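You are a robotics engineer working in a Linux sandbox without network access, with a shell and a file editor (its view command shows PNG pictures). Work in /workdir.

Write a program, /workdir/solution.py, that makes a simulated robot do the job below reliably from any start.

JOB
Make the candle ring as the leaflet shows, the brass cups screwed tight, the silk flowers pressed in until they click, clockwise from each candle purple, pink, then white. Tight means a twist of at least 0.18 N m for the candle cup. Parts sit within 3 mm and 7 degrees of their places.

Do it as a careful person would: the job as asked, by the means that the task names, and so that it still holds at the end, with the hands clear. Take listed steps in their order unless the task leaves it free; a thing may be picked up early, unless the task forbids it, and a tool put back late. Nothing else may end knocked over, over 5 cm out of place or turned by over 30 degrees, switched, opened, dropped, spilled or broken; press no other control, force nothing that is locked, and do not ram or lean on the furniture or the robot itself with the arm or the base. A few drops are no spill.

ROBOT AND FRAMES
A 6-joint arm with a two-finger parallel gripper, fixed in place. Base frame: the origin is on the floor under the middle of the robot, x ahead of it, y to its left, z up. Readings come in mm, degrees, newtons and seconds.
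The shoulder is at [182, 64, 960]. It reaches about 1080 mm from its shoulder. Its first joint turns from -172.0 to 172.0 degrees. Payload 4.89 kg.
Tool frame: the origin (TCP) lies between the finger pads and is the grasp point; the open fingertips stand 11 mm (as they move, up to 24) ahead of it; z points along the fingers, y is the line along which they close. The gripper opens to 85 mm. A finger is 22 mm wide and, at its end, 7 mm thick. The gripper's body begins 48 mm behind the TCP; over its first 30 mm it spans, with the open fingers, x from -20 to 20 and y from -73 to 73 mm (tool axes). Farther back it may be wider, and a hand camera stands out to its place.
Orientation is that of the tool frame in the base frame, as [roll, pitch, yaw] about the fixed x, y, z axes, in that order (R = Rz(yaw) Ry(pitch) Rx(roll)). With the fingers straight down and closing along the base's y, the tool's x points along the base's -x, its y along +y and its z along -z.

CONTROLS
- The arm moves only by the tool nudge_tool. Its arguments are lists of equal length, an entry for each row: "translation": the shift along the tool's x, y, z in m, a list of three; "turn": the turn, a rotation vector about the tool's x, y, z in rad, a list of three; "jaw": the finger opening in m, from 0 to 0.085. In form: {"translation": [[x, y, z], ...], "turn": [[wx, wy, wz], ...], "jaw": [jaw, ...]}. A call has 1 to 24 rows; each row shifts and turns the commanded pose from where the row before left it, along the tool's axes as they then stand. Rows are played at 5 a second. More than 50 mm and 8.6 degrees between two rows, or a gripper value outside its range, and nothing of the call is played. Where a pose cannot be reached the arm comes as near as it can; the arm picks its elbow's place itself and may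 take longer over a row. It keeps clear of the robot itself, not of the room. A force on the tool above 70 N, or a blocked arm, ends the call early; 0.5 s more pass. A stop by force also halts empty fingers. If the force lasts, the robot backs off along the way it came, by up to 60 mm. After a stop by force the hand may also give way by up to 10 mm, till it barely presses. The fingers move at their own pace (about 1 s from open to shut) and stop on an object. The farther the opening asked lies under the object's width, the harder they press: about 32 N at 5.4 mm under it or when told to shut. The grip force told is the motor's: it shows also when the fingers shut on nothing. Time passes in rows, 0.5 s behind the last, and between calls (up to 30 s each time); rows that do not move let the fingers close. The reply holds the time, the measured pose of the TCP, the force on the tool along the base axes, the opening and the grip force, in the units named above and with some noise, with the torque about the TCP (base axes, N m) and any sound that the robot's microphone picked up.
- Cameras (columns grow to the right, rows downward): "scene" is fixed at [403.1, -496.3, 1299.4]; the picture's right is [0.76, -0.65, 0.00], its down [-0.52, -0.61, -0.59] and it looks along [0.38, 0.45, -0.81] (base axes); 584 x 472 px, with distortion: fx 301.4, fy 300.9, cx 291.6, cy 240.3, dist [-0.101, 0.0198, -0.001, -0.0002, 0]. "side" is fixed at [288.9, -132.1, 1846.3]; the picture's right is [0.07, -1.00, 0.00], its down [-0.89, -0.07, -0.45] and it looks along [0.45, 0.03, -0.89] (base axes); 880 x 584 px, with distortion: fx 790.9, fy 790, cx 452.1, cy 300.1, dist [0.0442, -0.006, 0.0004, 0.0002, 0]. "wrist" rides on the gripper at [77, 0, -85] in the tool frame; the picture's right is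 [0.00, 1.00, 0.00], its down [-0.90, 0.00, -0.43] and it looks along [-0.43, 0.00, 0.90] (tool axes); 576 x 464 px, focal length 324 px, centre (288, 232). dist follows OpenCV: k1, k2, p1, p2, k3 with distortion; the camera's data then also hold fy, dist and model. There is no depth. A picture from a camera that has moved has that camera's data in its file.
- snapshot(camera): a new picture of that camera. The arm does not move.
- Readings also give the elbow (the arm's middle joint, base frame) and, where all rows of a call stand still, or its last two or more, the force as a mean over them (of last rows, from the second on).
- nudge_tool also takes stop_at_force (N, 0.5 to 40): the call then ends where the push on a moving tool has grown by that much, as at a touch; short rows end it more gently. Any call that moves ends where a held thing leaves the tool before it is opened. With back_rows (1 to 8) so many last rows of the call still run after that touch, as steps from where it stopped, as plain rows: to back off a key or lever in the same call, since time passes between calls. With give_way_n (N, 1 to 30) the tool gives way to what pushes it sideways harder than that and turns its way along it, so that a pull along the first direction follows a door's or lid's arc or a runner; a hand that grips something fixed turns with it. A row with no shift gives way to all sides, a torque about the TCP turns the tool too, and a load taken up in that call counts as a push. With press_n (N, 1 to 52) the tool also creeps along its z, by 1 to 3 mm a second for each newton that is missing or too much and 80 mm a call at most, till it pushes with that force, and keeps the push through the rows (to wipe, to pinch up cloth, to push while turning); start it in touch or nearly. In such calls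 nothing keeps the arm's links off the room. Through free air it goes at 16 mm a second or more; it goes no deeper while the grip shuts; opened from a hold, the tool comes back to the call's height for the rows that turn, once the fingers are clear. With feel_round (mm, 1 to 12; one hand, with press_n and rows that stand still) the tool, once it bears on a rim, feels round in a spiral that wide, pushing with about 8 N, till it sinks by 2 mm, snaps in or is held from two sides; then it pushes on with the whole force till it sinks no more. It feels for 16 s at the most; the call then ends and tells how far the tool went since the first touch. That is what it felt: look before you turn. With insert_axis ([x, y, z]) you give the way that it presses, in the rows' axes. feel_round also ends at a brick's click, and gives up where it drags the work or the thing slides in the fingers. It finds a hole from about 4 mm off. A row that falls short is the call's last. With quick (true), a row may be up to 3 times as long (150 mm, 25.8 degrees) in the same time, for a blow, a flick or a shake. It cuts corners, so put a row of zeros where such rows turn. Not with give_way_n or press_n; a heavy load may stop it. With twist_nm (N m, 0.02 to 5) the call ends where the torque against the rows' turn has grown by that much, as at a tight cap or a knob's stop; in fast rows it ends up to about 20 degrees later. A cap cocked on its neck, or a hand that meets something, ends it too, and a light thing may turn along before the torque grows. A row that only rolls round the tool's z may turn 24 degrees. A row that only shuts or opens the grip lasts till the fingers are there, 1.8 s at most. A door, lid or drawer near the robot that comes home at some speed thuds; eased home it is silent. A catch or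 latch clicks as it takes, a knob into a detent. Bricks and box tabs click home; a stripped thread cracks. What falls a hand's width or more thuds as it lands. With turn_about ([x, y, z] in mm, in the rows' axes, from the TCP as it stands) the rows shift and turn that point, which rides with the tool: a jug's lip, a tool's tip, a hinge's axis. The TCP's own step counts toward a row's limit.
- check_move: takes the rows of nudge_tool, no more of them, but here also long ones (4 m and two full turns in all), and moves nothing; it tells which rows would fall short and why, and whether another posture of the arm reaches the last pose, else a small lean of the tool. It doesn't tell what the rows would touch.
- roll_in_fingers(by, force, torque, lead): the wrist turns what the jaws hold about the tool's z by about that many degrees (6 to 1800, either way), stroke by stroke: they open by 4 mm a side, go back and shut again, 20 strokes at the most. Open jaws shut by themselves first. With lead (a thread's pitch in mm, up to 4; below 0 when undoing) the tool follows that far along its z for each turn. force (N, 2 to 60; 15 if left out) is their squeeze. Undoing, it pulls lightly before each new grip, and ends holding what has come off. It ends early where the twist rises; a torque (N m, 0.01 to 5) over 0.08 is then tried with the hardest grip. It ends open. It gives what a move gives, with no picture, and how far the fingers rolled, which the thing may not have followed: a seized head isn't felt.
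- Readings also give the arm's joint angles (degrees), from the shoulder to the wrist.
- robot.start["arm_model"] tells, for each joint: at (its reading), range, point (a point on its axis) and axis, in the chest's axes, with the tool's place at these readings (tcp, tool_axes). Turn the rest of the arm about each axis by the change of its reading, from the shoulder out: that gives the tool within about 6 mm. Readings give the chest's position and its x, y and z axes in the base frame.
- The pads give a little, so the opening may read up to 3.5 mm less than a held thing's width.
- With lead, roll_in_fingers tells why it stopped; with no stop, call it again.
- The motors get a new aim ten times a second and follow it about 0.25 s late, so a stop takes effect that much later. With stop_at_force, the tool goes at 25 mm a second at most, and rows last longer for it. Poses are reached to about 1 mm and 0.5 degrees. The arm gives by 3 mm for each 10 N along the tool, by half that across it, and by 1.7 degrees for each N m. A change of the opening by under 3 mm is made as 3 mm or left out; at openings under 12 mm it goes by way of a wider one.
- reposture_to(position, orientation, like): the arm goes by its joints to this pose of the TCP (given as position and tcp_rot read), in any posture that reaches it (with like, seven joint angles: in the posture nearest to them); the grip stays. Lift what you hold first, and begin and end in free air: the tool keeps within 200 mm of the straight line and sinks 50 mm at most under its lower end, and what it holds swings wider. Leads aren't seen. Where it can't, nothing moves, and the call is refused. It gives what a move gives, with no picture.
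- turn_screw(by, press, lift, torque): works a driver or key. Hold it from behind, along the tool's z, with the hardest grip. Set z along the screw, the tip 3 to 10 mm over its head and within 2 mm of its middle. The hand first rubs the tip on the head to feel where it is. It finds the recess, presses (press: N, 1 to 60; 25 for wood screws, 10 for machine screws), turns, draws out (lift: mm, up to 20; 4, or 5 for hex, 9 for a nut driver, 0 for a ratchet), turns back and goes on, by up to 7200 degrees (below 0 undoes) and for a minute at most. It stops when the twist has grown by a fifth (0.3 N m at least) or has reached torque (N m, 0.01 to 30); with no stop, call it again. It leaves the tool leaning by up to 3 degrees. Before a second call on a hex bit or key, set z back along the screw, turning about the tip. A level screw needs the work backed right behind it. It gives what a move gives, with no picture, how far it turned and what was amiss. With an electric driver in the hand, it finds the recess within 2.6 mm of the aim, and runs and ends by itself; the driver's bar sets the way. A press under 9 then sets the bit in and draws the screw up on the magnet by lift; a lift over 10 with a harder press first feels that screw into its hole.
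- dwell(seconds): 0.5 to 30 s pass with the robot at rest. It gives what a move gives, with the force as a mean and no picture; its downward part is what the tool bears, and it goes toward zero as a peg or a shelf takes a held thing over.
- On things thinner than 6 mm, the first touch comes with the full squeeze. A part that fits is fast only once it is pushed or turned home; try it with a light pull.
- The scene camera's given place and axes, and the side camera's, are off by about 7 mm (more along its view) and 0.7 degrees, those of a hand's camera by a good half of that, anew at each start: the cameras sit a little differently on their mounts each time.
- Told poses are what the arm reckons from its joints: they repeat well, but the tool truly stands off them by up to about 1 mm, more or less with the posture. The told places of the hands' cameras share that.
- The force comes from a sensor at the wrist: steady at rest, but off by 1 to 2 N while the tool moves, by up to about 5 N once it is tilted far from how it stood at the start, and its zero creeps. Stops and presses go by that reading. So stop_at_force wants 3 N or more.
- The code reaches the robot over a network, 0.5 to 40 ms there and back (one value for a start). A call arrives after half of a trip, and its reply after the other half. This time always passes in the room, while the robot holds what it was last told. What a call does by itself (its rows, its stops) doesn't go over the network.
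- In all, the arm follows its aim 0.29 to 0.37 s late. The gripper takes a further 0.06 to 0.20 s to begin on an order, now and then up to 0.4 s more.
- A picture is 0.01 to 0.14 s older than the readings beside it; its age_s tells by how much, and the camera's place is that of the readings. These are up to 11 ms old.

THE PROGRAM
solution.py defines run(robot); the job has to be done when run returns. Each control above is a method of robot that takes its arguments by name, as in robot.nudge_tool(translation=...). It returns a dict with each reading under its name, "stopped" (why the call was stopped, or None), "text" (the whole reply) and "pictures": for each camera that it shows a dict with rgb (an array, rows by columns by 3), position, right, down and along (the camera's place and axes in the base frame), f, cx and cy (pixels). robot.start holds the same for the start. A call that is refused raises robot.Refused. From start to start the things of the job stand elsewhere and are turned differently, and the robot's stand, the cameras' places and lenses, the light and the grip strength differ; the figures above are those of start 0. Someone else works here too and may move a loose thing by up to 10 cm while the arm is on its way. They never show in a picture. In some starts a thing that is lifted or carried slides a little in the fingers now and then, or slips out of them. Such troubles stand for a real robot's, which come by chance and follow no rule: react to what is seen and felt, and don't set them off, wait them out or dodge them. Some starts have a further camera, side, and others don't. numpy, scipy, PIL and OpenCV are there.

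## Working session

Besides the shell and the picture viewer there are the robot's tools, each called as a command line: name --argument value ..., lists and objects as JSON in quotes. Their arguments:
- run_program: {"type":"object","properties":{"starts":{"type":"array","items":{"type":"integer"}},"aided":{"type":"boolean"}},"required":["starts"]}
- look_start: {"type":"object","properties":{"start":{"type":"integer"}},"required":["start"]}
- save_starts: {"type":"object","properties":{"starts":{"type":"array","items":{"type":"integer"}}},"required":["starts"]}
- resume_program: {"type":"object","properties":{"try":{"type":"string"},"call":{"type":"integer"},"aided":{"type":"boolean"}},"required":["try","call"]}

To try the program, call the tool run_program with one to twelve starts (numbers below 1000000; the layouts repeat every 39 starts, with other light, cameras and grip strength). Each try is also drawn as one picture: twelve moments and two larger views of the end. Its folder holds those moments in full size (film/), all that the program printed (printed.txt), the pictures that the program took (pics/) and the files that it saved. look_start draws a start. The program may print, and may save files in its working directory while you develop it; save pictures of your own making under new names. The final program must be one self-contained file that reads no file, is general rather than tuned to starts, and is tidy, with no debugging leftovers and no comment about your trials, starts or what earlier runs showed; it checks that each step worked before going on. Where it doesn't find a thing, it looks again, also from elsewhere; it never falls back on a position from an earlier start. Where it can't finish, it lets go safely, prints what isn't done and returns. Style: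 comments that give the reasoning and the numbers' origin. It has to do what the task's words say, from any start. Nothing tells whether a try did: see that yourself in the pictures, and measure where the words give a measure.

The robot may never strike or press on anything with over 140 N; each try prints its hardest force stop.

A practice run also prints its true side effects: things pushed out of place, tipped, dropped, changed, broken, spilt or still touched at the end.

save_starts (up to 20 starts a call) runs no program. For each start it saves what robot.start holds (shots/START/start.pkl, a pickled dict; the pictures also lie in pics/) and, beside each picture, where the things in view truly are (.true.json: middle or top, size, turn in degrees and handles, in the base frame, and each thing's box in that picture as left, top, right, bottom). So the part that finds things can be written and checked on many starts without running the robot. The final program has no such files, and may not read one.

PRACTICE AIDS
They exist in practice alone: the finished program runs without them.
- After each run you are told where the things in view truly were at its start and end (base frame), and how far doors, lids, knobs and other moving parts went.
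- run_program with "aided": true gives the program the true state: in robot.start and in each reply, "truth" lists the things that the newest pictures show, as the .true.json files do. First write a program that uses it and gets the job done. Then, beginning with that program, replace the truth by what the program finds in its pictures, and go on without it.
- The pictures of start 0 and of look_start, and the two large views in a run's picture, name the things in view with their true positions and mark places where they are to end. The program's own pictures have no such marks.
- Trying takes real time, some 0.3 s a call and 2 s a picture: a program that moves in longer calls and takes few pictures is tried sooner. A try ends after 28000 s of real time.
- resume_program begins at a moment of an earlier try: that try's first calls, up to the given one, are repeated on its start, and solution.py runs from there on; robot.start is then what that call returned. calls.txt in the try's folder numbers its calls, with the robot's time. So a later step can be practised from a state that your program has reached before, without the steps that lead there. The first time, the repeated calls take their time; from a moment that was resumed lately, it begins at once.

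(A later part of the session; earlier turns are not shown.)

```bash
cd /workdir && cat src/d_see.py
```

```text
# ---------------------------------------------------------------- pictures

def ramp(value, zero, one):
    return np.clip((value - zero) / (one - zero), 0, 1)


def blur(image, sigma):
    return cv2.GaussianBlur(image, (0, 0), sigma)


def disc(radius):
    return cv2.getStructuringElement(cv2.MORPH_ELLIPSE, (2 * radius + 1, 2 * radius + 1))


def fill_hull(canvas, points, value):
    """Fill the convex hull of picture points, to an eighth of a pixel."""
    fixed = np.clip(points * 8, -3e4, 3e4).round().astype(np.int32)
    cv2.fillConvexPoly(canvas, cv2.convexHull(fixed), value, cv2.LINE_8, 3)


class Camera:
    """The wrist camera's lens, its mount in the tool frame, and its white balance."""

    def __init__(self, picture, p, axes):
        self.focal = np.array([picture["f"], picture.get("fy") or picture["f"]])
        self.centre = np.array([picture["cx"], picture["cy"]], float)
        self.place = axes.T @ (np.array(picture["position"]) - p)
        told = np.column_stack([picture["right"], picture["down"], picture["along"]])
        self.frame = Rotation.from_matrix(axes.T @ told).as_matrix()
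        self.grey = np.ones(3)

    @property
    def sight(self):
        """The line, in the tool frame, through the middle of what the fingers leave free."""
        return self.frame @ unit([0, -0.13, 1])


class View:
    """A wrist picture with the tool's pose, and how likely each pixel shows each material."""

    def __init__(self, camera, rgb, p, axes, opening):
        self.camera, self.rgb, self.p, self.axes, self.opening = camera, rgb, p, axes, opening
        self.shape = rgb.shape[:2]

    @property
    def eye(self):
        return self.p + self.axes @ self.camera.place

    def project(self, points):
        local = (points - self.eye) @ (self.axes @ self.camera.frame)
        return self.camera.centre + self.camera.focal * local[..., :2] / np.maximum(local[..., 2:], 5)

    def ray(self, pixels):
        flat = (np.asarray(pixels, float) - self.camera.centre) / self.camera.focal
        local = np.concatenate([flat, np.ones_like(flat[..., :1])], -1)
        return unit(local @ (self.axes @ self.camera.frame).T)

    def on_level(self, pixels, z):
        ray = self.ray(pixels)
        return self.eye + ray * (z - self.eye[2]) / np.minimum(ray[..., 2:], -0.05)

    def sample(self, image, points):
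        """An image's values at a grid of points in space; zero outside the picture."""
        pixels = self.project(points).astype(np.float32)
        return cv2.remap(image, pixels[..., 0], pixels[..., 1], cv2.INTER_LINEAR)

    def shows(self, spot, radius):
        return self.sample(self.clear, level_grid(spot, radius, radius)).min() > 0.9

    def shows_part(self, part):
        """Whether a part's main colour lies all along where its axis should be."""
        material, piece = PIECES[part.kind][-1]
        points = part.at(np.linspace(piece[0][0] + 8, part.length - 5, 12))[None]
        return self.sample(self.maps[material], points).mean() > 0.6

    @cached_property
    def clear(self):
        """One where the gripper does not hide the scene."""
        half, tip = self.opening / 2, tip_reach(self.opening)
        finger = [(11.8, half - 0.5, half + 8, tip + 1), (12, half - 0.5, half + 14, tip - 20),
                  (14, half - 0.5, half + 20, tip - 38)]
        links = [(15, half - 0.5, half + 20, tip - 32), (20, half - 1, half + 27, tip - 50),
                 (20, half - 6, 66, -58)]
        clear = np.ones(self.shape, np.float32)
        for side in (1, -1):
            for body in (finger, links):
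                corners = [(sx * x, side * y, z) for x, *ys, z in body for y in ys for sx in (1, -1)]
                fill_hull(clear, self.project(self.p + np.array(corners) @ self.axes.T), 0.0)
        return clear

    @cached_property
    def maps(self):
        """Likelihoods from two log colour ratios, which exposure and shade hardly change.

        With the bench as grey, (red, yellow) measure about: moss (-0.23, 0.69), a collar's
        leaves (-0.17, 0.47), its hub and the stems (-0.22, 0.3), brass (0.25, 1.0), wood
        (0.19, 0.39), wax (0.04, 0.12), pink (0.35, 0.17), purple (0.55, -0.12), white
        petals (0, 0.05 to 0.14); texture tells these from wax.
        """
        r, g, b = np.moveaxis(np.log(blur(self.rgb / self.camera.grey, 0.8) + 6), -1, 0)
        red, yellow = r - g, (r + g) / 2 - b
        hue = np.degrees(np.arctan2(yellow, red))
        strength = np.hypot(red, yellow)
        # Petals show both ridges and creases, which a shadow or an edge does not.
        light = (r + g) / 2
        ridges, creases = (blur(cv2.morphologyEx(light, kind, disc(4)), 2.5)
                           for kind in (cv2.MORPH_TOPHAT, cv2.MORPH_BLACKHAT))
        rough = np.minimum(ridges, creases)
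        olive = ramp(blur(yellow - red, 1.2), 0.022, 0.045) * ramp(red, 0.11, 0.07) * ramp(red, -0.13, -0.05)
        green, bluish = ramp(red, -0.05, -0.13), ramp(hue, 114, 119)
        moss = (1 - bluish) * ramp(yellow, 0.55, 0.63)
        maps = {
            "green": green,
            "stem": green * (1 - moss),
            "hub": green * bluish,
            "leaf": green * (1 - bluish - moss),
            "brass": ramp(yellow, 0.48, 0.64) * ramp(red, 0.0, 0.08) * ramp(hue + 25 * yellow, 66, 74),
            "wood": ramp(strength, 0.24, 0.34) * ramp(strength, 0.66, 0.54)
                    * ramp(np.abs(hue - 64), 14, 8),
            "wax": ramp(yellow, 0.05, 0.09) * ramp(yellow, 0.3, 0.2)
                   * ramp(np.abs(hue - 72), 30, 18),
            "pink": ramp(red, 0.11, 0.19) * ramp(np.abs(hue - 26), 26, 18),
            "purple": ramp(red, 0.12, 0.24) * ramp(hue, 8, 0),
            "white": cv2.morphologyEx(ramp(rough, 0.008, 0.018) * olive, cv2.MORPH_OPEN, disc(2)),
        }
        return {name: (image * self.clear).astype(np.float32) for name, image in maps.items()}


def level_grid(centre, half, step):
    """A level square grid of points about a centre; rows run along x, columns along y."""
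    half = np.broadcast_to(half, 2)
    x, y = (np.arange(-h, h + step / 2, step) for h in half)
    return centre + np.stack(np.broadcast_arrays(x[:, None], y[None, :], 0.0), -1)


def hollowness(view, grid, radius):
    """How much darker than its surround a round spot is, at each point of a level grid."""
    cells = radius / norm(grid[0, 1] - grid[0, 0])
    light = view.sample(view.rgb[..., 1].astype(np.float32), grid)
    around = blur(light, cells)
    in_sight = blur(view.sample(view.clear, grid), cells) > 0.97
    return (around - blur(light, cells / 2)) / (around + 3) * in_sight


def dark_dot(view, guess, within, radius=3.3):
    """The middle of a dark round hole in a level face near a guess, or None."""
    grid = level_grid(guess, within + 3 * radius, 0.25)
    depth = hollowness(view, grid, radius)
    peak = np.unravel_index(np.argmax(np.where(norm(grid - guess) < within, depth, -np.inf)),
                            depth.shape)
    round_it = depth[peak[0] - 2:peak[0] + 3, peak[1] - 2:peak[1] + 3]
    if depth[peak] < 0.1 or round_it.max() > depth[peak] or round_it.min() <= 0:
        return None
    return grid[peak]


def triangulate(eyes, rays):
    """The point nearest to some lines of sight."""
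    across = np.eye(3) - rays[:, :, None] * rays[:, None, :]
    return np.linalg.solve(across.sum(0), np.einsum("nij,nj->i", across, eyes))


# -------------------------------------------------------------------- ring

def spot_ring(view):
    """The ring's middle on the bench, roughly, from its outline's size; None if not seen whole."""
    green = cv2.morphologyEx((view.maps["green"] > 0.5).astype(np.uint8), cv2.MORPH_OPEN, disc(4))
    outlines, family = cv2.findContours(green, cv2.RETR_CCOMP, cv2.CHAIN_APPROX_NONE)
    holes = [k for k in range(len(outlines)) if family[0, k, 3] >= 0]
    if not holes:
        return None
    hole = max(holes, key=lambda k: cv2.contourArea(outlines[k]))
    # Lay both edges on a level 1 m under the camera; the known size then gives the true one.
    inner, outer = (view.on_level(outlines[k][:, 0], view.eye[2] - 1000)
                    for k in (hole, family[0, hole, 3]))
    middle = inner.mean(0)
    inner, outer = (np.median(norm(edge - middle)) for edge in (inner, outer))
    if not 0.28 < inner / outer < 0.5 or outer < 170:
        return None
    return view.eye + (middle - view.eye) * (RING_RADIUS + RING_HALF_WIDTH) / outer - 12 * UP


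class Ring:
    """The ring's pose, and what has been fitted to its twelve places, counted clockwise."""

    DOT = SOCKET_TOP - 0.5    # the height at which a socket's hole looks darkest

    def __init__(self, centre):
        self.centre, self.yaw = np.array(centre, float), 0.0
        self.fitted = {place: [] for place in range(12)}

    def place(self, number, height=0.0):
        return self.centre + RING_RADIUS * heading(self.yaw - 30.0 * number) + height * UP

    def open_sockets(self):
        return [k for k in range(12) if k % 4 and not self.fitted[k]]

    def seated(self, kind, number):
        return Part(kind, self.place(number, SEAT[kind]))

    def parts(self):
        return [self.seated(kind, k) for k, kinds in self.fitted.items() for kind in kinds]

    def shows(self, kind, spot):
        """Whether a fitted part of a kind is what shows at a spot."""
        own = [k for k, kinds in self.fitted.items() if kind in kinds]
        reach = 45.0 if kind == "candle" else 24.0
        return any(norm((spot - self.place(k))[:2]) < reach for k in own)

    def landmarks(self):
        """The cup or flower at each place that has one."""
        return {k: self.seated(kind, k) for k, kinds in self.fitted.items() for kind in kinds
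                if kind == "cup" or kind in FLOWERS}

    def find(self, view):
        """Coarse pose from one picture: the band gives the middle, what stands on it the turn."""
        landmarks = self.landmarks()
        colours = {"green", "brass"} | {part.colour for part in landmarks.values()}
        grid = level_grid(self.centre + 12 * UP, 330, 2.0)
        seen = view.sample(view.clear, grid)
        covered = view.sample(np.max([view.maps[name] for name in colours], 0), grid) - 0.5 * seen
        out = norm(level_grid(np.zeros(3), 180, 2.0)) - RING_RADIUS
        band = np.where(np.abs(out) < RING_HALF_WIDTH, 1.0, -1.0 * (out < RING_HALF_WIDTH + 14))
        match = cv2.filter2D(covered, -1, band.astype(np.float32), borderType=cv2.BORDER_CONSTANT)
        peak = np.unravel_index(match.argmax(), match.shape)
        if match[peak] < 0.12 * np.abs(band).sum():
            raise Trouble("the ring is not in sight")
        self.centre[:2] = grid[peak][:2]

        # Then try all turns, and shifts of up to 16 mm, for the right look of all twelve places.
        def evidence(place):
            if place in landmarks:
                part = landmarks[place]
                grid = level_grid(np.r_[self.centre[:2], part.middle[2]], 140, 1.0)
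                shown = blur(view.sample(view.maps[part.colour], grid), 9.0)
                return shown * (2 if part.kind == "cup" else 1)
            if place % 4:
                dots = hollowness(view, level_grid(self.centre + self.DOT * UP, 140, 1.0), 3.3)
                return blur(cv2.dilate(np.clip(dots, 0, 0.25), disc(1)), 1.0) * 4
            grid = level_grid(self.centre + (STUD_TOP - 5) * UP, 140, 1.0)
            return 2 * blur(view.sample(view.maps["brass"], grid), 3.0)

        yaws = self.yaw + np.arange(-60, 60, 0.5)
        votes = np.zeros((len(yaws), 33, 33))
        for place in range(12):
            image = evidence(place)
            corners = (RING_RADIUS * heading(yaws - 30 * place)[:, :2] + 124).round().astype(int)
            votes += [image[i:i + 33, j:j + 33] for i, j in corners]
        best = np.unravel_index(votes.argmax(), votes.shape)
        if votes[best] < 1.5:
            raise Trouble("the ring's studs are not in sight")
        self.yaw = yaws[best[0]]
        self.centre[:2] += np.array(best[1:]) - 16.0

    def follow(self, view, *screens):
        """Find the ring anew, in case it has been moved."""
        before = self.centre.copy(), self.yaw
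        try:
            self.find(view)
            if not self.track(view, *screens):
                raise Trouble("the ring's places are not in sight")
        except Trouble:
            self.centre, self.yaw = before
            raise

    def dots(self, view, within):
        found = {k: dark_dot(view, self.place(k, self.DOT), within) for k in self.open_sockets()}
        return {k: dot for k, dot in found.items() if dot is not None}

    def in_view(self, view, number, height, screens):
        """Whether a picture shows a place, past the fingers, its neighbours and other screens."""
        point = self.place(number, height)
        others = [part for part in self.parts() if part.kind != "collar"
                  and norm((part.foot - point)[:2]) > 1]
        beam = np.linspace(point, view.eye, 40)[:, None]
        return view.shows(point, 8) and not any(
            np.any(norm(beam - balls[:, :3]) < balls[:, 3])
            for balls in (part.balls() for part in others + list(screens)))

    def shift_onto(self, marks, eye):
        """Move the pose onto measured places, each (spot, its error); those that then agree.

        A picture tells nothing along its lines of sight, so there the old pose counts:
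        between two looks the ring creeps by a millimetre or two.
        """
        before = np.r_[self.centre[:2], self.yaw]

        def misses(pose):
            self.centre[:2], self.yaw = pose[:2], pose[2]
            off = [np.cross(np.r_[(self.place(k) - spot)[:2], 0], unit(spot - eye)) / error
                   for k, (spot, error) in marks.items()]
            return np.r_[np.ravel(off), (pose - before) / [2.0, 2.0, 1.0]]

        off = misses(least_squares(misses, before, loss="soft_l1").x)
        return [k for k, miss in zip(marks, off[:-3].reshape(-1, 3)) if norm(miss) < 3]

    def track(self, view, *screens):
        """Trim the pose by the holes, cups and flowers in a picture; false if they are not there."""
        expected = [k for k in self.open_sockets() if self.in_view(view, k, self.DOT, screens)]
        marks = {k: (dot, 0.4) for k, dot in self.dots(view, 5.0).items() if k in expected}
        for k, part in self.landmarks().items() if len(marks) < 4 else ():
            if self.in_view(view, k, part.middle[2] - self.centre[2], screens):
                expected.append(k)
                model = Silhouette(part.kind, [view], self.centre[2] + SOCKET_TOP)
                found = model.climb(lambda x: part.moved([*x, 0]), (0, 0), (2, 2), 3)[1]
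                if model.match(found)[0] > 0.3 and norm(found.foot - part.foot) < 8:
                    marks[k] = (found.middle, 0.6 if part.kind == "cup" else 1.5)
        before = self.centre.copy(), self.yaw
        if len(self.shift_onto(marks, view.eye)) >= 0.45 * len(expected):
            return True
        self.centre, self.yaw = before
        return False


def calibrate(camera, ring, views):
    """Fit the camera's mount and the ring's pose to the socket holes seen from all sides."""
    sightings = []
    for view in views:
        ring.find(view)
        sightings += [(view, k, view.project(dot)) for k, dot in ring.dots(view, 5.5).items()]
    if len(sightings) < 5 * len(views):
        raise Trouble("too few of the ring's sockets were seen")
    place, frame = camera.place, camera.frame

    def misses(x):
        camera.place = place + x[:3]
        camera.frame = frame @ Rotation.from_rotvec(x[3:6], degrees=True).as_matrix()
        ring.centre[:2], ring.yaw = x[6:8], x[8]
        off = [view.project(ring.place(k, ring.DOT)) - pixel for view, k, pixel in sightings]
        # Holes are read to 0.3 px; the mount is told to some 4 mm and 0.4 degrees.
        return np.r_[np.ravel(off) / 0.3, x[:3] / 4, x[3:6] / 0.4]

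    fit = least_squares(misses, np.r_[np.zeros(6), ring.centre[:2], ring.yaw], loss="soft_l1")
    if np.median(np.abs(misses(fit.x))) > 3:
        raise Trouble("the camera's pictures of the ring do not agree")
```

```bash
cd /workdir && cat src/e_find.py
```

```text
# ------------------------------------------------------------ finding parts

class Model:
    """Scores poses of one kind of part against some pictures."""

    def score(self, part):
        raise NotImplementedError

    def climb(self, pose, start, steps, halvings=4, cost=lambda x: 0.0):
        """Pattern search over the numbers that `pose` turns into a part; (score, part)."""
        x, steps = np.array(start, float), np.diag(np.array(steps, float))
        best = self.score(pose(x)) - cost(x)
        for _ in range(halvings):
            for _ in range(12):
                before = best
                for step in steps:
                    for trial in (x + step, x - step):
                        score = self.score(pose(trial)) - cost(trial)
                        if score > best:
                            x, best = trial, score
                            break
                if best == before:
                    break
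            steps = steps / 2
        return best, pose(x)

    def loosen(self, part, halvings=4):
        """The best pose near a given one, whatever holds it up; (score, part)."""
        return self.climb(lambda x: part.moved(x[:3], x[3:]), np.zeros(5), (3, 3, 3, 8, 8), halvings)


class Silhouette(Model):
    """Scores poses of one kind of part by how its drawn outline matches some pictures.

    A pixel inside the outline counts for the pose if it shows the piece's material and
    against it if not. The same material in a band just outside counts against it too,
    so that nothing fits into a larger thing of its colour.
    """

    BAND = 3.0
    STEM_WEIGHT = 3.0    # a stem is small but tells which way its flower points

    def __init__(self, kind, views, hidden_below=-np.inf):
        self.kind, self.views, self.hidden_below = kind, views, hidden_below
        materials = list(dict.fromkeys(material for material, _ in PIECES[kind]))
        weights = [self.STEM_WEIGHT, 1.0] if kind in FLOWERS else [1.0]
        # Things that may stand in front of the part count neither way.
        screens = {"wax", *FLOWERS, *["wood"] * (kind == "cup")} - set(materials)
        if kind in ("white", "candle"):
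            screens -= {"white", "wax"}    # the two are too alike to screen each other
        # Layer 0 is empty; each material then has one layer for its band and one for its inside.
        self.layers, self.open = [], []
        for view in views:
            unscreened = view.clear - sum(view.maps[name] for name in screens)
            self.open.append(np.max([unscreened] + [view.maps[name] for name in materials], 0))
            layers = [0 * view.clear]
            for material, weight in zip(materials, weights):
                shown = view.maps[material]
                layers += [-weight * shown, weight * (2 * shown - self.open[-1])]
            self.layers.append(layers)
        self.worth = np.r_[0, np.ravel([(0, weight) for weight in weights])]
        circle = heading(np.arange(0, 360, 22.5))
        self.shapes = []    # layer, points in the part's frame
        for grow in (self.BAND, 0.0):
            for material, piece in PIECES[kind]:
                height, radius = np.array(piece, float).T
                height[[0, -1]] += -grow, grow
                points = (radius + grow)[:, None, None] * 1.01 * circle + height[:, None, None] * UP
                self.shapes.append((2 * materials.index(material) + 1 + (grow == 0),
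                                    points.reshape(-1, 3)))
        self.points = np.vstack([points for _, points in self.shapes])
        self.cuts = np.cumsum([len(points) for _, points in self.shapes])[:-1]

    def draw(self, part, view):
        """The layers' numbers in a window of the picture, and that window."""
        points = part.spots(self.points)
        points[:, 2] = np.maximum(points[:, 2], self.hidden_below)
        pixels = view.project(points)
        low = np.clip(np.floor(pixels.min(0)), 0, view.shape[::-1]).astype(int)
        high = np.clip(np.ceil(pixels.max(0)) + 1, 0, view.shape[::-1]).astype(int)
        canvas = np.zeros(np.maximum(high - low, 0)[::-1], np.uint8)
        if canvas.size:
            shapes = list(zip([layer for layer, _ in self.shapes], np.split(pixels - low, self.cuts)))
            count = len(shapes) // 2
            nearest_last = 1 if (view.eye - part.middle) @ part.axis > 0 else -1
            for layer, hull in shapes[:count] + shapes[count:][::nearest_last]:
                fill_hull(canvas, hull, layer)
        return canvas, np.s_[low[1]:high[1], low[0]:high[0]]

    def score(self, part):
        total = 0.0
        for view, layers in zip(self.views, self.layers):
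            canvas, window = self.draw(part, view)
            for layer in range(1, len(layers) if canvas.size else 0):
                total += layers[layer][window][canvas == layer].sum()
        return total

    def match(self, part):
        """The score as a share of the best possible, for each picture."""
        shares = []
        for view, layers, unscreened in zip(self.views, self.layers, self.open):
            canvas, window = self.draw(part, view)
            got = sum(layers[layer][window][canvas == layer].sum() for layer in range(len(layers)))
            worth = self.worth[canvas]
            shares.append(got / max((worth * unscreened[window]).sum(), 0.4 * worth.sum(), 30))
        return np.array(shares)


class Rosette(Model):
    """Scores poses of a collar, on any ground and either way up.

    Its leaves are irregular, so no outline is drawn. They lie in a shallow dish round
    the hub, and all pictures have to agree on which points of that dish are leaf.
    """

    CIRCLE = heading(np.arange(0, 360, 4))

    def __init__(self, views):
        self.views = views
        self.images = [np.dstack([view.maps["leaf"], view.maps["hub"], view.clear,
                                  np.log(view.rgb[..., 1] + np.float32(6))]) for view in views]
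        radii = np.arange(14, 36, 1.5)[:, None, None]
        self.dish = radii * self.CIRCLE + np.interp(radii, (14, 20, 26), (4.5, 5.7, 6.7)) * UP
        # Two circles inside the hole in the hub's face, and three on the face itself.
        self.face = np.array([1.0, 2.2, 5.0, 7.5, 10.0])[:, None, None] * self.CIRCLE

    def facing(self, part):
        return unit([view.eye - part.middle for view in self.views]) @ part.axis

    def match(self, part):
        """For each picture, how well the leaves and the hub match, from 0 to about 1."""
        samples = [view.sample(image, part.spots(np.vstack([self.face + part.length * top * UP, self.dish])))
                   for view, image, top in zip(self.views, self.images, self.facing(part) > 0)]
        leaf, hub, clear, light = np.moveaxis(samples, -1, 0)
        hole = ramp(light[:, 2].mean(1) - light[:, :2].mean((1, 2)), 0, 0.8)
        leaf, clear = leaf[:, 5:], clear[:, 5:]
        agreed = (leaf * clear).sum(0) / np.maximum(clear.sum(0), 0.01)
        # Leaves cover some 60 % of the dish.
        leaves = ((leaf - 1.2 * np.abs(leaf - agreed)) * clear).mean((1, 2))
        leaves /= 0.6 * np.maximum(clear.mean((1, 2)), 0.5)
        hub = hub[:, 2:5].mean((1, 2)) * (0.6 + 0.4 * hole)
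        return (np.minimum(leaves, 1) + hub) / 2

    def score(self, part):
        # Seen edge-on, any green streak would match.
        return np.mean(self.match(part) * ramp(np.abs(self.facing(part)), 0.1, 0.55))

    def rise(self, part):
        """How far the leaves rise from hub to tips: 2 mm, or -2 upside down.

        Each band of the dish lies at the height where its edges agree best in all pictures.
        """
        reds = [blur(np.log(view.rgb[..., 0] + np.float32(6)), 0.6) for view in self.views]
        edges = [red - blur(red, 2.5) for red in reds]
        heights = np.arange(0, 12, 0.25)

        def level(radii):
            band = radii[:, None, None] * self.CIRCLE
            return heights[np.argmin([
                np.std([view.sample(image, part.spots(band + height * UP))
                        for view, image in zip(self.views, edges)], 0).mean() for height in heights])]

        return level(np.arange(24, 36, 0.5)) - level(np.arange(13, 18, 0.5))

    def gap(self, part):
        """The direction from the hub to a gap between the six leaves."""
        leaf = sum(view.sample(view.maps["leaf"], part.spots(self.dish[4:13])).sum(0) for view in self.views)
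        wave = leaf @ np.exp(6j * np.radians(bearing(self.CIRCLE)))
        return part.spots(heading(np.angle(wave, deg=True) / 6 + 30)) - part.foot


class Bench:
    """What stands on the bench: the loose parts, their wooden holders and the leaflet."""

    def __init__(self, ring):
        self.ring = ring
        self.parts, self.holders, self.leaflet = [], [], None
        self.duds = []    # spots where a closer look did not bear out a find
        # Points known to lie over the bench.
        self.extent = (ring.centre + 155 * heading(np.arange(0, 360, 30)))[:, :2]

    @property
    def level(self):
        return self.ring.centre[2]

    def floor(self, spot):
        """The height of what a part at a spot rests on, and whether that is a holder."""
        for centre, yaw, half, top in self.holders:
            if np.all(np.abs((spot - centre) @ turn(UP, yaw))[:2] < half - 6):
                return top, True
        on_moss = abs(norm((spot - self.ring.centre)[:2]) - RING_RADIUS) < RING_HALF_WIDTH - 10
        return self.level + MOSS_TOP * on_moss, False

    def bears(self, collar):
        """Whether a collar lies flat on the bare bench; only there is its tilt known exactly."""
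        return collar.axis[2] > 0.999 and collar.lowest() < self.level + 1

    def obstacles(self, without=None):
        """The shapes to keep clear of, one loose part left out."""
        shapes, ring = Obstacles(self.level), self.ring
        shapes.front = self.extent[:, 0].min()
        shapes.posts += [(*ring.centre[:2], RING_HALF_WIDTH + 2, self.level + MOSS_TOP + 6, RING_RADIUS)]
        shapes.posts += [(*ring.place(k)[:2], 8, self.level + STUD_TOP, 0) for k in range(12)]
        for part in self.parts + ring.parts():
            if part is not without:
                shapes.posts += part.posts()
        shapes.blocks += self.holders
        if self.leaflet is not None:
            shapes.solids.append(self.leaflet)
        # What lies beyond the work is not mapped: keep low things and walls at bay there.
        for way in (heading(0), heading(90), heading(-90)):
            end = (self.extent @ way[:2]).max()
            shapes.solids.append(np.array([np.r_[-way, -end - 130], np.r_[UP, self.level + 200]]))
            shapes.solids.append(np.array([np.r_[-way, -end - (220 if way[0] > 0.5 else 330)]]))
        return shapes

    def stations(self, obstacles, near, count=4):
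        """Roomy spots on the bench, well inside the area where things were seen to stand."""
        grid = level_grid(self.ring.centre, (300, 620), 15).reshape(-1, 3)
        outline = cv2.convexHull(self.extent.astype(np.float32))
        inside = np.array([cv2.pointPolygonTest(outline, (x, y), True) for x, y, _ in grid])
        free = np.minimum(obstacles.gaps(grid, 0), inside + 25)
        out = norm(grid[:, :2])
        merit = (np.minimum(free, 85) - 0.25 * np.maximum(np.abs(out - 690) - 110, 0)
                 - 0.02 * norm(grid - near))
        merit[free < 40] = -np.inf
        spots = []
        while len(spots) < count and np.isfinite(merit.max()):
            spots.append(grid[merit.argmax()])
            merit[norm(grid - spots[-1]) < 70] = -np.inf
        return spots

    def fit(self, kind, spot, views, halvings=4):
        """The resting pose near a spot that best matches the pictures; (matches, part)."""
        if kind == "collar":
            return self.fit_collar(spot, views, halvings)
        floor, in_holder = self.floor(spot)
        model = Silhouette(kind, views, floor)
        blank = Part(kind, spot)
        sunk = SUNK.get(kind, 0.0) * in_holder

        def standing(x):
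            return Part(kind, [x[0], x[1], floor - sunk])

        def leaning(x):
            return blank.resting([x[0], x[1], floor], tilted(x[3] if len(x) > 3 else tilt, x[2]))

        fits = [model.climb(standing, spot[:2], (4, 4), halvings)]
        for tilt in REST_TILTS[kind]:
            starts = [np.r_[spot[:2], yaw] for yaw in range(0, 360 if tilt < 180 else 1, 20)]
            starts.sort(key=lambda x: -model.score(leaning(x)))
            # A cup's two ends look alike until it is well centred, so try it both ways round.
            for start in [starts[0]] + [starts[0] + [0, 0, 180]] * (kind == "cup" and tilt < 180):
                if kind in FLOWERS:
                    score, part = model.climb(leaning, np.r_[start, tilt], (4, 4, 12, 10), halvings)
                else:
                    score, part = model.climb(leaning, start, (4, 4, 12), halvings)
                if kind not in FLOWERS or part.tilt > 40:
                    # Seen from its head, a lying flower is much like a standing one.
                    fits.append((score - (0.07 if kind in FLOWERS else 0.02) * abs(score), part))
        score, part = max(fits, key=lambda fit: fit[0])
        if halvings > 2 and (part.tilt > 0 or model.match(part).min() < 0.35):
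            # It may lean on something; close pictures from two sides can tell.
            free_score, free = model.loosen(part, halvings)
            if free_score > score + 0.15 * abs(score):
                part = free
        return model.match(part), part

    def fit_collar(self, spot, views, halvings):
        """Like `fit`. A collar that has been dropped may lean on things or lie upside down."""
        model, blank = Rosette(views), Part("collar", spot)
        score, part = model.climb(lambda x: Part("collar", [*x, self.floor(np.r_[x, 0])[0]]),
                                  spot[:2], (4, 4), halvings + 1)
        fits = [model.loosen(part, halvings)]
        if fits[0][0] < 0.6:
            tilts = (30, 65) if halvings > 2 else (30,)
            axes = [UP] + [tilted(tilt, yaw) for tilt in tilts for yaw in range(0, 360, 60)]
            fits += [model.loosen(blank.resting([*spot[:2], self.level + height], axis), 2)
                     for axis in axes for height in (0, MOSS_TOP)]
        free_score, free = model.loosen(max(fits, key=lambda fit: fit[0])[1], halvings)
        if free_score > score + 0.06:
            part = free
        if part.axis[2] < 0:
            part = part.flipped()
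        if halvings > 2 and model.rise(part) < 0:
            part = part.flipped()
            part.gap = model.gap(part)
        return model.match(part), part

    def recentre(self, part, views):
        """A part shifted over its support to match the pictures; (matches, part)."""
        model = (Rosette(views) if part.kind == "collar" else
                 Silhouette(part.kind, views, self.floor(part.middle)[0]))
        part = model.climb(lambda x: part.moved([*x, 0]), (0, 0), (2, 2))[1]
        return model.match(part), part

    def in_sight(self, views, grid):
        """For each picture, where on a grid the fingers and the leaflet leave the view free."""
        sights = [view.sample(view.clear, grid) for view in views]
        if self.leaflet is not None:
            front, sides = self.leaflet[0], self.leaflet[1:]
            behind = grid @ front[:3] - front[3]
            for view, sight in zip(views, sights):
                ahead = view.eye @ front[:3] - front[3]
                cross = view.eye + (grid - view.eye) * (ahead / (ahead - np.minimum(behind, 0)))[..., None]
                sight *= (behind > 0) | ((cross @ sides[:, :3].T - sides[:, 3]).max(-1) > -8)
        return sights

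    def spots(self, kind, views, centre, half):
        """Where patches of a kind's colour and size show in all pictures, the clearest first."""
        step = 2.5
        material = PIECES[kind][-1][0]
        found = []
        for heights, radius in PATCHES[kind]:
            shown = []
            for height in heights:
                grid = level_grid(np.r_[centre[:2], self.level + height], half, step)
                sights = self.in_sight(views, grid)
                maps = [view.sample(view.maps[material], grid) for view in views]
                shown.append(sum(a * b for a, b in zip(maps, sights)) / (sum(sights) + 0.2))
            shown = np.min(shown, 0).astype(np.float32)
            patch = blur(shown, 0.6 * radius / step) - blur(shown, 1.5 * radius / step)
            peaks = (patch == cv2.dilate(patch, disc(int(24 / step)))) & (patch > 0.1)
            found += zip(patch[peaks], grid[peaks])
        spots = []
        for _, spot in sorted(found, key=lambda pair: -pair[0]):
            if all(norm((spot - other)[:2]) > 20 for other in spots):
                spots.append(spot)
        return spots

    def best_views(self, views, spot, count=3):
        """The nearest pictures that show the surroundings of a spot."""
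        grid = level_grid(spot, 25, 12.5)
        clear = [view for view, sight in zip(views, self.in_sight(views, grid)) if sight.mean() > 0.9]
        return sorted(clear, key=lambda view: norm(view.eye - spot))[:count]

    def find_holders(self, views):
        step = 2.5
        self.holders = []
        for top, areas in ((BOARD_TOP, (2.5e4, 7e4)), (STAND_TOP, (6e3, 2e4))):
            grid = level_grid(self.ring.centre + [60, 0, top], (340, 700), step)
            wood, bare = 0.0, 0.0
            for view, sight in zip(views, self.in_sight(views, grid)):
                covered = sum(view.maps[name] for name in ("wax",) + FLOWERS)
                wood = wood + view.sample(view.maps["wood"], grid) * sight
                bare = bare + view.sample(np.clip(1 - covered - view.maps["wood"], 0, 1), grid) * sight
            mask = cv2.morphologyEx((wood > 2 * bare + 0.3).astype(np.uint8), cv2.MORPH_OPEN, disc(2))
            mask = cv2.morphologyEx(mask, cv2.MORPH_CLOSE, disc(3))
            for outline in cv2.findContours(mask, cv2.RETR_EXTERNAL, cv2.CHAIN_APPROX_NONE)[0]:
                points = grid[outline[:, 0, 1], outline[:, 0, 0], :2].astype(np.float32)
                centre, size, yaw = cv2.minAreaRect(points)
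                if areas[0] < size[0] * size[1] < areas[1]:
                    self.holders.append((np.r_[centre, 0], yaw, np.array(size) / 2 + 1,
                                         self.level + top))

    def find_leaflet(self, views):
        """Triangulate print that several pictures show, and box in the sheet that it lies on."""
        sift = cv2.SIFT_create(contrastThreshold=0.02)
        marks = [sift.detectAndCompute(cv2.cvtColor(view.rgb, cv2.COLOR_RGB2GRAY),
                                       (view.clear > 0).astype(np.uint8)) for view in views]
        points = []
        for i, j in combinations(range(len(views)), 2):
            eyes = np.array([views[i].eye, views[j].eye])
            if not 60 < norm(eyes[0] - eyes[1]) < 330 or not (marks[i][0] and marks[j][0]):
                continue
            for pair in cv2.BFMatcher(crossCheck=True).match(marks[i][1], marks[j][1]):
                rays = np.array([views[i].ray(marks[i][0][pair.queryIdx].pt),
                                 views[j].ray(marks[j][0][pair.trainIdx].pt)])
                if angle_between(*rays) > 8:
                    point = triangulate(eyes, rays)
                    if angle_between(point - eyes, rays).max() < 0.2:
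                        points.append(point)
        points = np.reshape(points, (-1, 3))
        offset = points - self.ring.centre
        points = points[(offset[:, 0] > 100) & (offset[:, 2] > 15) & (norm(offset) < 700)]
        if len(points) < 25:
            return
        trios = points[np.random.default_rng(0).integers(len(points), size=(600, 3))]
        normals = unit(np.cross(trios[:, 1] - trios[:, 0], trios[:, 2] - trios[:, 0]))
        near = np.abs(np.einsum("nk,nmk->nm", normals, points - trios[:, :1])) < 3
        upright = (np.abs(normals[:, 2]) < 0.8) & (norm(normals) > 0.5)
        sheet = points[near[np.argmax(near.sum(1) * upright)]]
        if len(sheet) < 25:
            return
        middle = sheet.mean(0)
        normal = np.linalg.svd(sheet - middle, full_matrices=False)[2][2]
        normal *= np.sign((views[0].eye - middle) @ normal)
        along = unit(np.cross(UP, normal))
        sheet = sheet[np.abs((sheet - middle) @ along) < 230]
        # The print stops some 20 mm short of the sheet's edges.
        self.leaflet = np.array([np.r_[normal, normal @ middle + 2]] + [
            np.r_[way, (sheet @ way).max() + 24] for way in (along, -along, UP)])

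    def may_lie_at(self, kind, spot):
        """False for spots in or behind the leaflet, and at fitted parts of the same kind."""
        if self.leaflet is not None and np.max(self.leaflet[:, :3] @ spot - self.leaflet[:, 3]) < 8:
            return False
        return not self.ring.shows(kind, spot)

    def survey(self, views, missing):
        """Find the holders and as many loose parts as are still missing; true if all were found."""
        self.find_holders(views)
        found = []
        for kind, count in missing.items():
            # Beyond this the arm does not reach.
            spots = self.spots(kind, views, self.ring.centre + [30, 0, 0], (310, 660)) if count else []
            for spot in [spot for spot in spots if self.may_lie_at(kind, spot)][:count + 4]:
                chosen = self.best_views(views, spot)
                if chosen:
                    matches, part = self.fit(kind, spot, chosen, halvings=2)
                    doubts = sum(norm(part.middle - dud) < 25 for dud in self.duds)
                    if matches.mean() > SURE[kind] and self.may_lie_at(kind, part.middle):
                        found.append((matches.mean() - 0.15 * doubts, part))
        self.parts, wanted = [], dict(missing)
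        for _, part in sorted(found, key=lambda pair: -pair[0]):
            if wanted[part.kind] and all(norm(part.middle - other.middle) > 24 for other in self.parts):
                self.parts.append(part)
                wanted[part.kind] -= 1
        corners = [centre + turn(UP, yaw) @ [sx * half[0], sy * half[1], 0]
                   for centre, yaw, half, _ in self.holders for sx in (1, -1) for sy in (1, -1)]
        self.extent = np.vstack([self.extent] + [spot[:2] for spot in corners]
                                + [part.middle[:2] for part in self.parts])
        return not any(wanted.values()) and len(self.holders) >= 2 and self.leaflet is not None
```

```bash
cd /workdir && cat src/f_job.py
```

```text
# --------------------------------------------------------------------- job

# The leaflet's steps in order: a kind of part, and how many places clockwise from a stud it goes.
STEPS = (("collar", 0), ("cup", 0), ("pink", 2), ("purple", 1), ("white", 3), ("candle", 0))


class Job:
    def __init__(self, robot):
        self.robot = robot
        self.arm = Arm(robot)
        self.planner = Planner(self.arm)
        self.camera = Camera(robot.start["pictures"]["wrist"], self.arm.p, self.arm.axes)
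        self.ring = self.bench = None
        self.todo = [(kind, stud + offset) for kind, offset in STEPS for stud in (0, 4, 8)]
        self.surveys = 0
        self.held = None       # the part in the fingers, in the tool frame
        self.grasp = None
        self.plumb = UP        # the line, in the tool frame, along which its foot is well known

    # ------------------------------------------------------------- looking

    def look(self):
        arm = self.arm
        reply = self.robot.snapshot(camera="wrist")
        arm.listen(reply)
        return View(self.camera, reply["pictures"]["wrist"]["rgb"], arm.p, arm.axes, arm.width)

    def look_at(self, target, distance, slope, obstacles, line=None, **wishes):
        line = self.camera.sight if line is None else line
        self.arm.travel(*self.planner.viewpoint(target, self.camera.place, line, distance,
                                                obstacles, slope, **wishes), obstacles)
        return self.look()

    def look_from(self, eye, axes, obstacles):
        """A picture from a camera position, or from as near to it as the arm reaches."""
        p = eye - axes @ self.camera.place
        options = p + np.arange(0, 300, 15)[:, None] * unit((self.arm.kinematics.base - p) * [1, 1, 0])
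        ok = self.arm.kinematics.joints(options, np.tile(axes, (len(options), 1, 1)))[1]
        self.arm.travel(options[np.argmax(ok)], axes, obstacles)
        return self.look()

    def overview(self, obstacles):
        """Pictures along the whole bench and of the leaflet; every second round from elsewhere."""
        centre, other = self.ring.centre, self.surveys % 2
        self.surveys += 1
        row = np.array([-440, -220, 0, 220, 440]) * (1.15 if other else 1.0)
        row = row[::-1] if self.arm.p[1] > centre[1] else row
        x, z, lean = (-110, 430, -4) if other else (-230, 460, 8)
        views = [self.look_from(centre + [x, y, z], tool_axes(0, lean), obstacles) for y in row]
        return views + [self.look_from(centre + [-130, y, 370], tool_axes(0, 32), obstacles)
                        for y in np.sign(row[-1]) * np.array([130, -130])]

    def missing(self):
        return {kind: sum(kind == wanted for wanted, _ in self.todo) for kind, _ in STEPS}

    def chart(self, views):
        """Map the bench from an overview, adding one from elsewhere if something is not found."""
        self.bench.find_leaflet(views)
        if not self.bench.survey(views, self.missing()):
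            views = views + self.overview(self.bench.obstacles())
            self.bench.find_leaflet(views)
            self.bench.survey(views, self.missing())

    def survey(self):
        views = self.overview(self.bench.obstacles())
        self.ring.follow(views[2])
        self.chart(views)

    def find_ring(self):
        """Look about from high up; nothing is known yet, so the hand does not sink."""
        arm = self.arm
        below = Obstacles(arm.p[2] - 60)
        for yaw, out in ((0, 330), (0, 480), (30, 400), (-30, 400), (60, 400), (-60, 400)):
            eye = arm.kinematics.base + out * heading(yaw) + 340 * UP
            view = self.look_from(eye, tool_axes(yaw, 15), below)
            centre = spot_ring(view)
            if centre is not None:
                return centre
        raise Trouble("the ring was not found")

    def set_up(self):
        """Find the ring, feel the bench's height in its middle, and calibrate the camera on it."""
        arm = self.arm
        self.ring = ring = Ring(self.find_ring())
        unknown = Obstacles(ring.centre[2] + 200)    # the candles stand 135 high
        views = self.overview(unknown)
        centres = [centre for centre in map(spot_ring, views[:5]) if centre is not None]
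        ring.centre = np.median(centres + [ring.centre], 0)

        shut = tip_reach(0)
        arm.travel(ring.centre + 270 * UP, FINGERS_DOWN, unknown, 0.0)
        arm.line(ring.centre + (shut + 45) * UP)
        for by, step in ((-90, 4.0), (-10, 1.0)):
            if not arm.touch(by * UP, 4, step):
                raise Trouble("the bench was not felt")
            ring.centre[2] = arm.p[2] - shut
            arm.shift(4 * UP)
        arm.shift(110 * UP)

        hole = level_grid(ring.centre, 20, 2)
        grey = np.median(views[2].sample(views[2].rgb.astype(np.float32), hole), (0, 1))
        self.camera.grey = grey / grey[1]
        views = [View(self.camera, view.rgb, view.p, view.axes, view.opening) for view in views]
        bench = Bench(ring)
        bench.find_leaflet(views)
        bench.survey(views, self.missing())
        obstacles = bench.obstacles()
        close = [self.look_at(ring.centre + SOCKET_TOP * UP, distance, slope, obstacles,
                              yaws=yaw + np.arange(-30, 31, 10))
                 for yaw, distance, slope in ((0, 290, 20), (90, 250, 12), (180, 290, 15), (-90, 250, 12))]
        calibrate(self.camera, ring, close)
        self.bench = Bench(ring)
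        self.chart(views)

    def inspect(self, part):
        """Measure a loose part closely from several sides."""
        bench, views = self.bench, []
        obstacles = bench.obstacles()
        distance = 240 if part.kind == "candle" else 200
        # A leaning collar must not be seen edge-on in all pictures but one.
        for slope in (20, 20, 20) if part.kind == "collar" else (36, 36):
            unlike = [unit(part.middle - view.eye) for view in views]
            views.append(self.look_at(part.middle, distance, slope, obstacles, unlike=unlike))
        matches, found = bench.fit(part.kind, part.middle, views)
        if np.sort(matches)[-2] < SURE[part.kind]:
            bench.duds.append(part.middle)
            raise Trouble("the %s is not where it was" % part.kind)
        bench.parts[bench.parts.index(part)] = found
        return found

    # ------------------------------------------------------------ handling

    def hold(self, held):
        self.held = held
        self.arm.load = None if held is None else held.balls()

    def carried(self):
        return self.held.carried_to(self.arm.p, self.arm.axes)

    def grip_fits(self):
        # The pads give, and a ragged head is not equally wide all round.
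        return abs(self.arm.width - self.grasp.width) < (9 if self.grasp.width > 40 else 3)

    def check_grip(self):
        if not self.grip_fits():
            raise Trouble("the %s is not in the fingers as meant" % self.grasp.part.kind)

    def pick(self, part, grasp):
        arm, planner, bench = self.arm, self.planner, self.bench
        others = bench.obstacles(without=part)
        stance = planner.stance(grasp.part, part, grasp.opening, others)
        arm.travel(stance.p - planner.BACK * stance.axes[:, 2], stance.axes, bench.obstacles(),
                   grasp.opening)
        # A last look: somebody may have moved the part meanwhile.
        matches, found = bench.recentre(part, [self.look()])
        if matches[0] < SURE[part.kind] or norm(found.foot - part.foot) > 5:
            raise Trouble("the %s is not where it was" % part.kind)
        found = part.moved((found.foot - part.foot) * (1 if part.kind == "collar" else 0.5))
        _, p, axes = planner.stance(grasp.part, found, grasp.opening, others, like=arm.axes)
        z = axes[:, 2]
        arm.settle(p - 30 * z, axes)
        if arm.touch(30 * z, 4, 5.0) and norm(arm.p - p) > 2.5:
            raise Trouble("the fingers met something on the way to the %s" % part.kind)
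        arm.settle(p, axes)
        if part.kind == "collar":    # there is little to hold, so go down till the fingers touch
            arm.touch(-np.copysign(1.6, part.axis[2]) * part.axis, 3, 0.8)
        self.grasp, self.plumb = grasp, UP @ arm.axes
        arm.grip(0)
        if not self.grip_fits():
            self.let_go()
            raise Trouble("the fingers did not close on the %s" % part.kind)
        bench.parts.remove(part)
        held = found.seen_from(arm.p, arm.axes)
        self.hold(held.moved([0, -held.middle[1], 0]))    # the fingers centre what they take
        arm.shift(planner.LIFT * UP, 10)
        self.check_grip()

    def let_go(self):
        """Open the fingers and draw them back."""
        arm = self.arm
        arm.grip(self.grasp.opening)
        self.hold(None)
        arm.shift(-self.planner.BACK * arm.axes[:, 2], 12)

    def hover(self, target, height, obstacles, like=None):
        """Bring the held part to a height over a pose; the tool's stance for that pose."""
        stance = self.planner.stance(self.held, target, self.grasp.opening, obstacles, like)
        if stance.room < -4:
            raise Trouble("no room to set the %s down" % target.kind)
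        self.arm.travel(stance.p + height * UP, stance.axes, obstacles)
        self.check_grip()
        return stance

    def touch_down(self, rest):
        """Lower the held part onto the bench, allowing for its having slid in the fingers."""
        self.hover(rest, 30, self.bench.obstacles())
        felt = self.arm.touch(-48 * UP, 3, 2.0)
        self.check_grip()
        if not felt:
            raise Trouble("the bench was not felt under the %s" % rest.kind)

    def put_down(self, rest):
        self.touch_down(rest)
        part = self.carried().settled()
        self.arm.shift(0.8 * UP)
        self.let_go()
        self.bench.parts.append(part)
        return part

    def roomiest(self, axes):
        """The resting pose for the held part, with one of the given axes, that has most room."""
        obstacles = self.bench.obstacles()
        rests = [self.held.resting(spot, axis) for axis in axes
                 for spot in self.bench.stations(obstacles, self.ring.centre)]
        if not rests:
            raise Trouble("no free spot on the bench")
        return max(rests, key=lambda rest: min(25, self.planner.stance(
            self.held, rest, self.grasp.opening, obstacles).room))

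    def fetch(self, kind, number):
        """Take a part so that it can go to its place, regrasping it on the bench if need be."""
        bench, planner = self.bench, self.planner
        target = Part(kind, self.ring.place(number, SEAT[kind]))
        loose = [part for part in bench.parts if part.kind == kind]
        if not loose:
            raise Trouble("no %s was found" % kind)
        # The easiest first: each one taken makes room for the others.
        part = max(loose, key=lambda part: np.clip(
            planner.direct(part, target, bench.obstacles(part))[0], -20, 20) - norm(part.foot) / 100)
        for _ in range(6):
            part = self.inspect(part)
            others = bench.obstacles(without=part)
            room, grasp = planner.direct(part, target, others)
            if room >= planner.LEAST and (kind != "collar" or bench.bears(part)):
                return self.pick(part, grasp)
            grasp, rest = planner.regrasp(part, target, bench.stations(others, part.middle), others)
            self.pick(part, grasp)
            part = self.put_down(rest)
        raise Trouble("the %s could not be turned for its place" % kind)

    def look_into_ring(self):
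        """A picture of the whole ring, with the held part before the bare bench in its middle."""
        ring, reach = self.ring, self.held.foot - self.camera.place
        view = self.look_at(ring.centre, max(290, norm(reach) + 190), 0, self.bench.obstacles(), unit(reach))
        self.check_grip()
        if not ring.track(view, self.carried()):
            ring.follow(view, self.carried())
        return view

    def gauge(self):
        """Measure the part in the fingers; returns how far its foot was off.

        A picture gives no depth, so the foot is moved square to `plumb` as far as that
        works: its height was known when it stood on something.
        """
        held, view = self.held, self.look_into_ring()
        doubt = np.eye(3) - 0.9 * np.outer(self.plumb, self.plumb)
        ways = np.array([doubt @ way / (way @ doubt @ way)
                         for way in square_to(unit(held.foot - self.camera.place))])
        model = Silhouette(held.kind, [view])

        def pose(x):
            part = held.moved(np.zeros(3), x[2:])
            part.foot = held.foot + x[:2] @ ways
            return part.carried_to(view.p, view.axes)

        # A swing of 2 degrees has to win 20 pixels; a cup or candle swings even less.
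        stiff = 5.0 if held.kind in FLOWERS else 12.0
        part = model.climb(pose, np.zeros(4), (3, 3, 6, 6), 5, lambda x: stiff * x[2:] @ x[2:])[1]
        if model.match(part)[0] < SURE[held.kind]:
            raise Trouble("the %s is not in the fingers as meant" % held.kind)
        self.hold(part.seen_from(view.p, view.axes))
        return norm(self.held.foot - held.foot)

    def gauge_collar(self, view):
        """Measure a collar in the fingers by its hole, which shows against any ground."""
        held = self.held
        # Seen in a frame on the hub's top, the hole is a dot on a level face.
        hub = np.array([*square_to(held.axis), held.axis])
        on_hub = View(self.camera, view.rgb, -hub @ held.at(held.length - 0.5), hub, view.opening)
        dot = dark_dot(on_hub, np.zeros(3), 6)
        if dot is None:
            raise Trouble("the collar is not in the fingers as meant")
        self.hold(held.moved(dot @ hub))

    def feel_length(self):
        """Touch the bench with the part's foot, to learn how far it has slid in the fingers."""
        self.touch_down(self.roomiest([UP]))
        self.plumb = UP @ self.arm.axes
        self.hold(self.held.moved((self.bench.level - self.carried().lowest()) * self.plumb))
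        self.arm.shift(self.planner.LIFT * UP)

    # ------------------------------------------------------------- fitting

    def insert(self, number):
        """Lower the held part into or onto its place; true once it is in."""
        arm, ring, kind = self.arm, self.ring, self.held.kind
        obstacles = self.bench.obstacles()
        travel = MOUTH[kind] - SEAT[kind]
        self.hover(ring.seated(kind, number), travel + 32, obstacles)
        view = self.look()
        if kind == "collar":
            self.gauge_collar(view)
        if not ring.track(view, self.carried()):
            return False
        seat = ring.seated(kind, number)
        _, p, axes = self.planner.stance(self.held, seat, self.grasp.opening, obstacles, like=arm.axes)
        arm.line(p + (travel + 10) * UP, axes, 10)
        arm.settle(p + (travel + 10) * UP, axes)
        arm.zero()
        arm.clicked = False
        # How far the foot has to sink: a cup sinks 4 mm onto its stud before the thread
        # begins, and a peg that is 6 mm deep stays up by itself.
        least, most = ((2.2, 6.5) if kind == "cup" else
                       (6.0 if kind in FLOWERS else travel - 4, travel + 3))

        def sunk():
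            return ring.centre[2] + MOUTH[kind] - self.carried().foot[2]

        arm.touch(-(travel + 13) * UP, 3.5, 1.5)
        self.check_grip()
        if kind in FLOWERS and not arm.clicked:
            arm.feel_for_hole(3, 15)
        elif kind not in FLOWERS and sunk() < least:
            arm.feel_for_hole(4, 9)
        if kind in FLOWERS and arm.clicked:
            return True
        self.check_grip()
        # A peg that has gone far aside has slid down the outside of its socket.
        aside = kind in FLOWERS and norm((self.carried().foot - seat.foot)[:2]) > 4.5
        if least <= sunk() <= most and not aside:
            return True
        arm.shift((travel + 32) * UP, 10)
        return False

    def press_home(self, flower):
        """Press on a flower that stands in its socket, ever harder, till it clicks.

        Shut fingertips on its top leave it free to right itself, which a grip does not.
        """
        arm, obstacles = self.arm, self.bench.obstacles()
        obstacles.posts += flower.moved(8 * UP).posts()
        under_tips = Part(flower.kind, [0, 0, tip_reach(0) + flower.length + 16], -UP)
        _, p, axes = self.planner.stance(under_tips, flower, 0.0, obstacles)
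        arm.travel(p, axes, obstacles, 0.0)
        arm.settle(p, axes)
        for force in (15, 28, 40):
            # The arm gives by 0.3 mm a newton.
            depth = arm.p[2] - p[2] + 19 + 0.3 * force
            if arm.clicked or not arm.touch(-depth * UP, force, 1.0):
                break
        arm.shift(40 * UP, 10)
        if not arm.clicked:
            raise Trouble("the %s flower did not click" % flower.kind)

    def screw_tight(self):
        """Roll the cup down its thread (1 mm pitch, four turns); false if it had to come off again."""
        arm, cup, rolled = self.arm, self.held, 0.0
        height = arm.p[2]
        self.hold(None)    # on its thread it must not be taken for a load and carried off
        while rolled < 2700:
            crept = arm.p[2] - height + min(rolled / 360, 4)
            if crept > 4:    # the open hand has worked its way up the cup
                arm.jaw = self.grasp.opening
                arm.touch(-crept * UP)
            # 0.25 N m leaves a margin over the 0.18 asked for.
            reply = arm.take(self.robot.roll_in_fingers(by=900, force=25, torque=0.25, lead=1.0))
            rolled += max(reply["fingers rolled"], 100)
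            if "rose to the torque" in (reply["stopped"] or ""):
                if rolled > 540:
                    return True
                break    # it has bound long before the thread's end, so it sits cocked
        arm.take(self.robot.roll_in_fingers(by=-min(rolled + 360, 1800), force=40, lead=-1.0))
        arm.grip(0)
        self.hold(cup)
        arm.shift(self.planner.LIFT * UP, 5)
        return False

    def in_place(self, steps):
        """Those of some fitted parts that a picture shows at their places, from one side or another."""
        obstacles, seen, sides = self.bench.obstacles(), set(), []
        for attempt in range(4):
            doubtful = [self.ring.seated(*step) for step in steps if step not in seen]
            if not doubtful:
                break
            if attempt:
                middle = np.mean([part.middle for part in doubtful], 0)
                view = self.look_at(middle, 330, 25, obstacles, unlike=sides)
                sides.append(unit(middle - view.eye))
            else:
                view = self.look()
            seen.update(step for step in steps if view.shows_part(self.ring.seated(*step)))
        return seen

    def fit_part(self, kind, number):
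        """One step of the leaflet. A cup proves itself by its torque, a flower by its click,
        a collar by sinking down its stud, and a candle by standing in a picture."""
        arm = self.arm
        self.fetch(kind, number)
        for attempt in range(4):
            if kind == "collar":
                if attempt:
                    self.look_into_ring()
            elif self.gauge() > 4 or attempt % 2:
                # It has slid in the fingers, or has missed once.
                self.feel_length()
                self.gauge()
            if self.insert(number) and (kind != "cup" or self.screw_tight()):
                break
        else:
            raise Trouble("the %s did not go into its place" % kind)
        if kind in ("collar", "candle"):
            arm.touch(-6 * UP, 8, 1.0)
        arm.unload()
        self.let_go()
        if kind in FLOWERS and not arm.clicked:
            self.press_home(self.ring.seated(kind, number))
        self.ring.fitted[number].append(kind)
        if kind == "candle" and not self.in_place([(kind, number)]):
            self.ring.fitted[number].remove(kind)
            raise Trouble("the candle did not stay in its cup")

    def recover(self):
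        """Get the hand free and clear, setting down what it still holds."""
        arm = self.arm
        if self.held is None or arm.grip(0) < 4:
            self.hold(None)
            arm.shift(-30 * arm.axes[:, 2] + 15 * UP, 10)
            return
        self.grasp.width, self.grasp.opening = arm.width, arm.width + 14
        arm.shift(self.planner.LIFT * UP, 10)
        try:
            self.touch_down(self.roomiest(rest_axes(self.held.kind)))
        except Trouble:
            if self.grip_fits():
                arm.touch((self.bench.level - arm.p[2]) * UP, 3, 4.0)
        self.let_go()

    def persist(self, step, tries, prepare=None):
        """Do a step, getting clear and preparing anew each time that it has failed."""
        for attempt in range(tries):
            try:
                if attempt:
                    self.recover()
                if attempt and prepare:
                    prepare()
                return step()
            except (Trouble, self.robot.Refused) as trouble:
                print("Looking again: %s." % trouble)
        self.recover()
        raise Trouble("a step failed %d times" % tries)

    def work(self):
        self.persist(self.set_up, 3)
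        for _ in range(3):
            while self.todo:
                self.persist(lambda: self.fit_part(*self.todo[0]), 10, self.survey)
                self.todo.pop(0)
            # What is not screwed or clicked in could have been knocked out since.
            candles = [("candle", stud) for stud in (0, 4, 8)]
            self.todo = sorted(set(candles) - self.persist(lambda: self.in_place(candles), 2))
            if not self.todo:
                return
            for kind, number in self.todo:
                self.ring.fitted[number].remove(kind)


def run(robot):
    job = Job(robot)
    try:
        job.work()
    except (Trouble, robot.Refused) as trouble:
        print("Stopped: %s." % trouble)
    job.arm.shift(60 * UP)
    if job.todo:
        print("Not fitted: " + ", ".join("%s at place %d" % step for step in job.todo))
    else:
        print("The candle ring is complete.")
```

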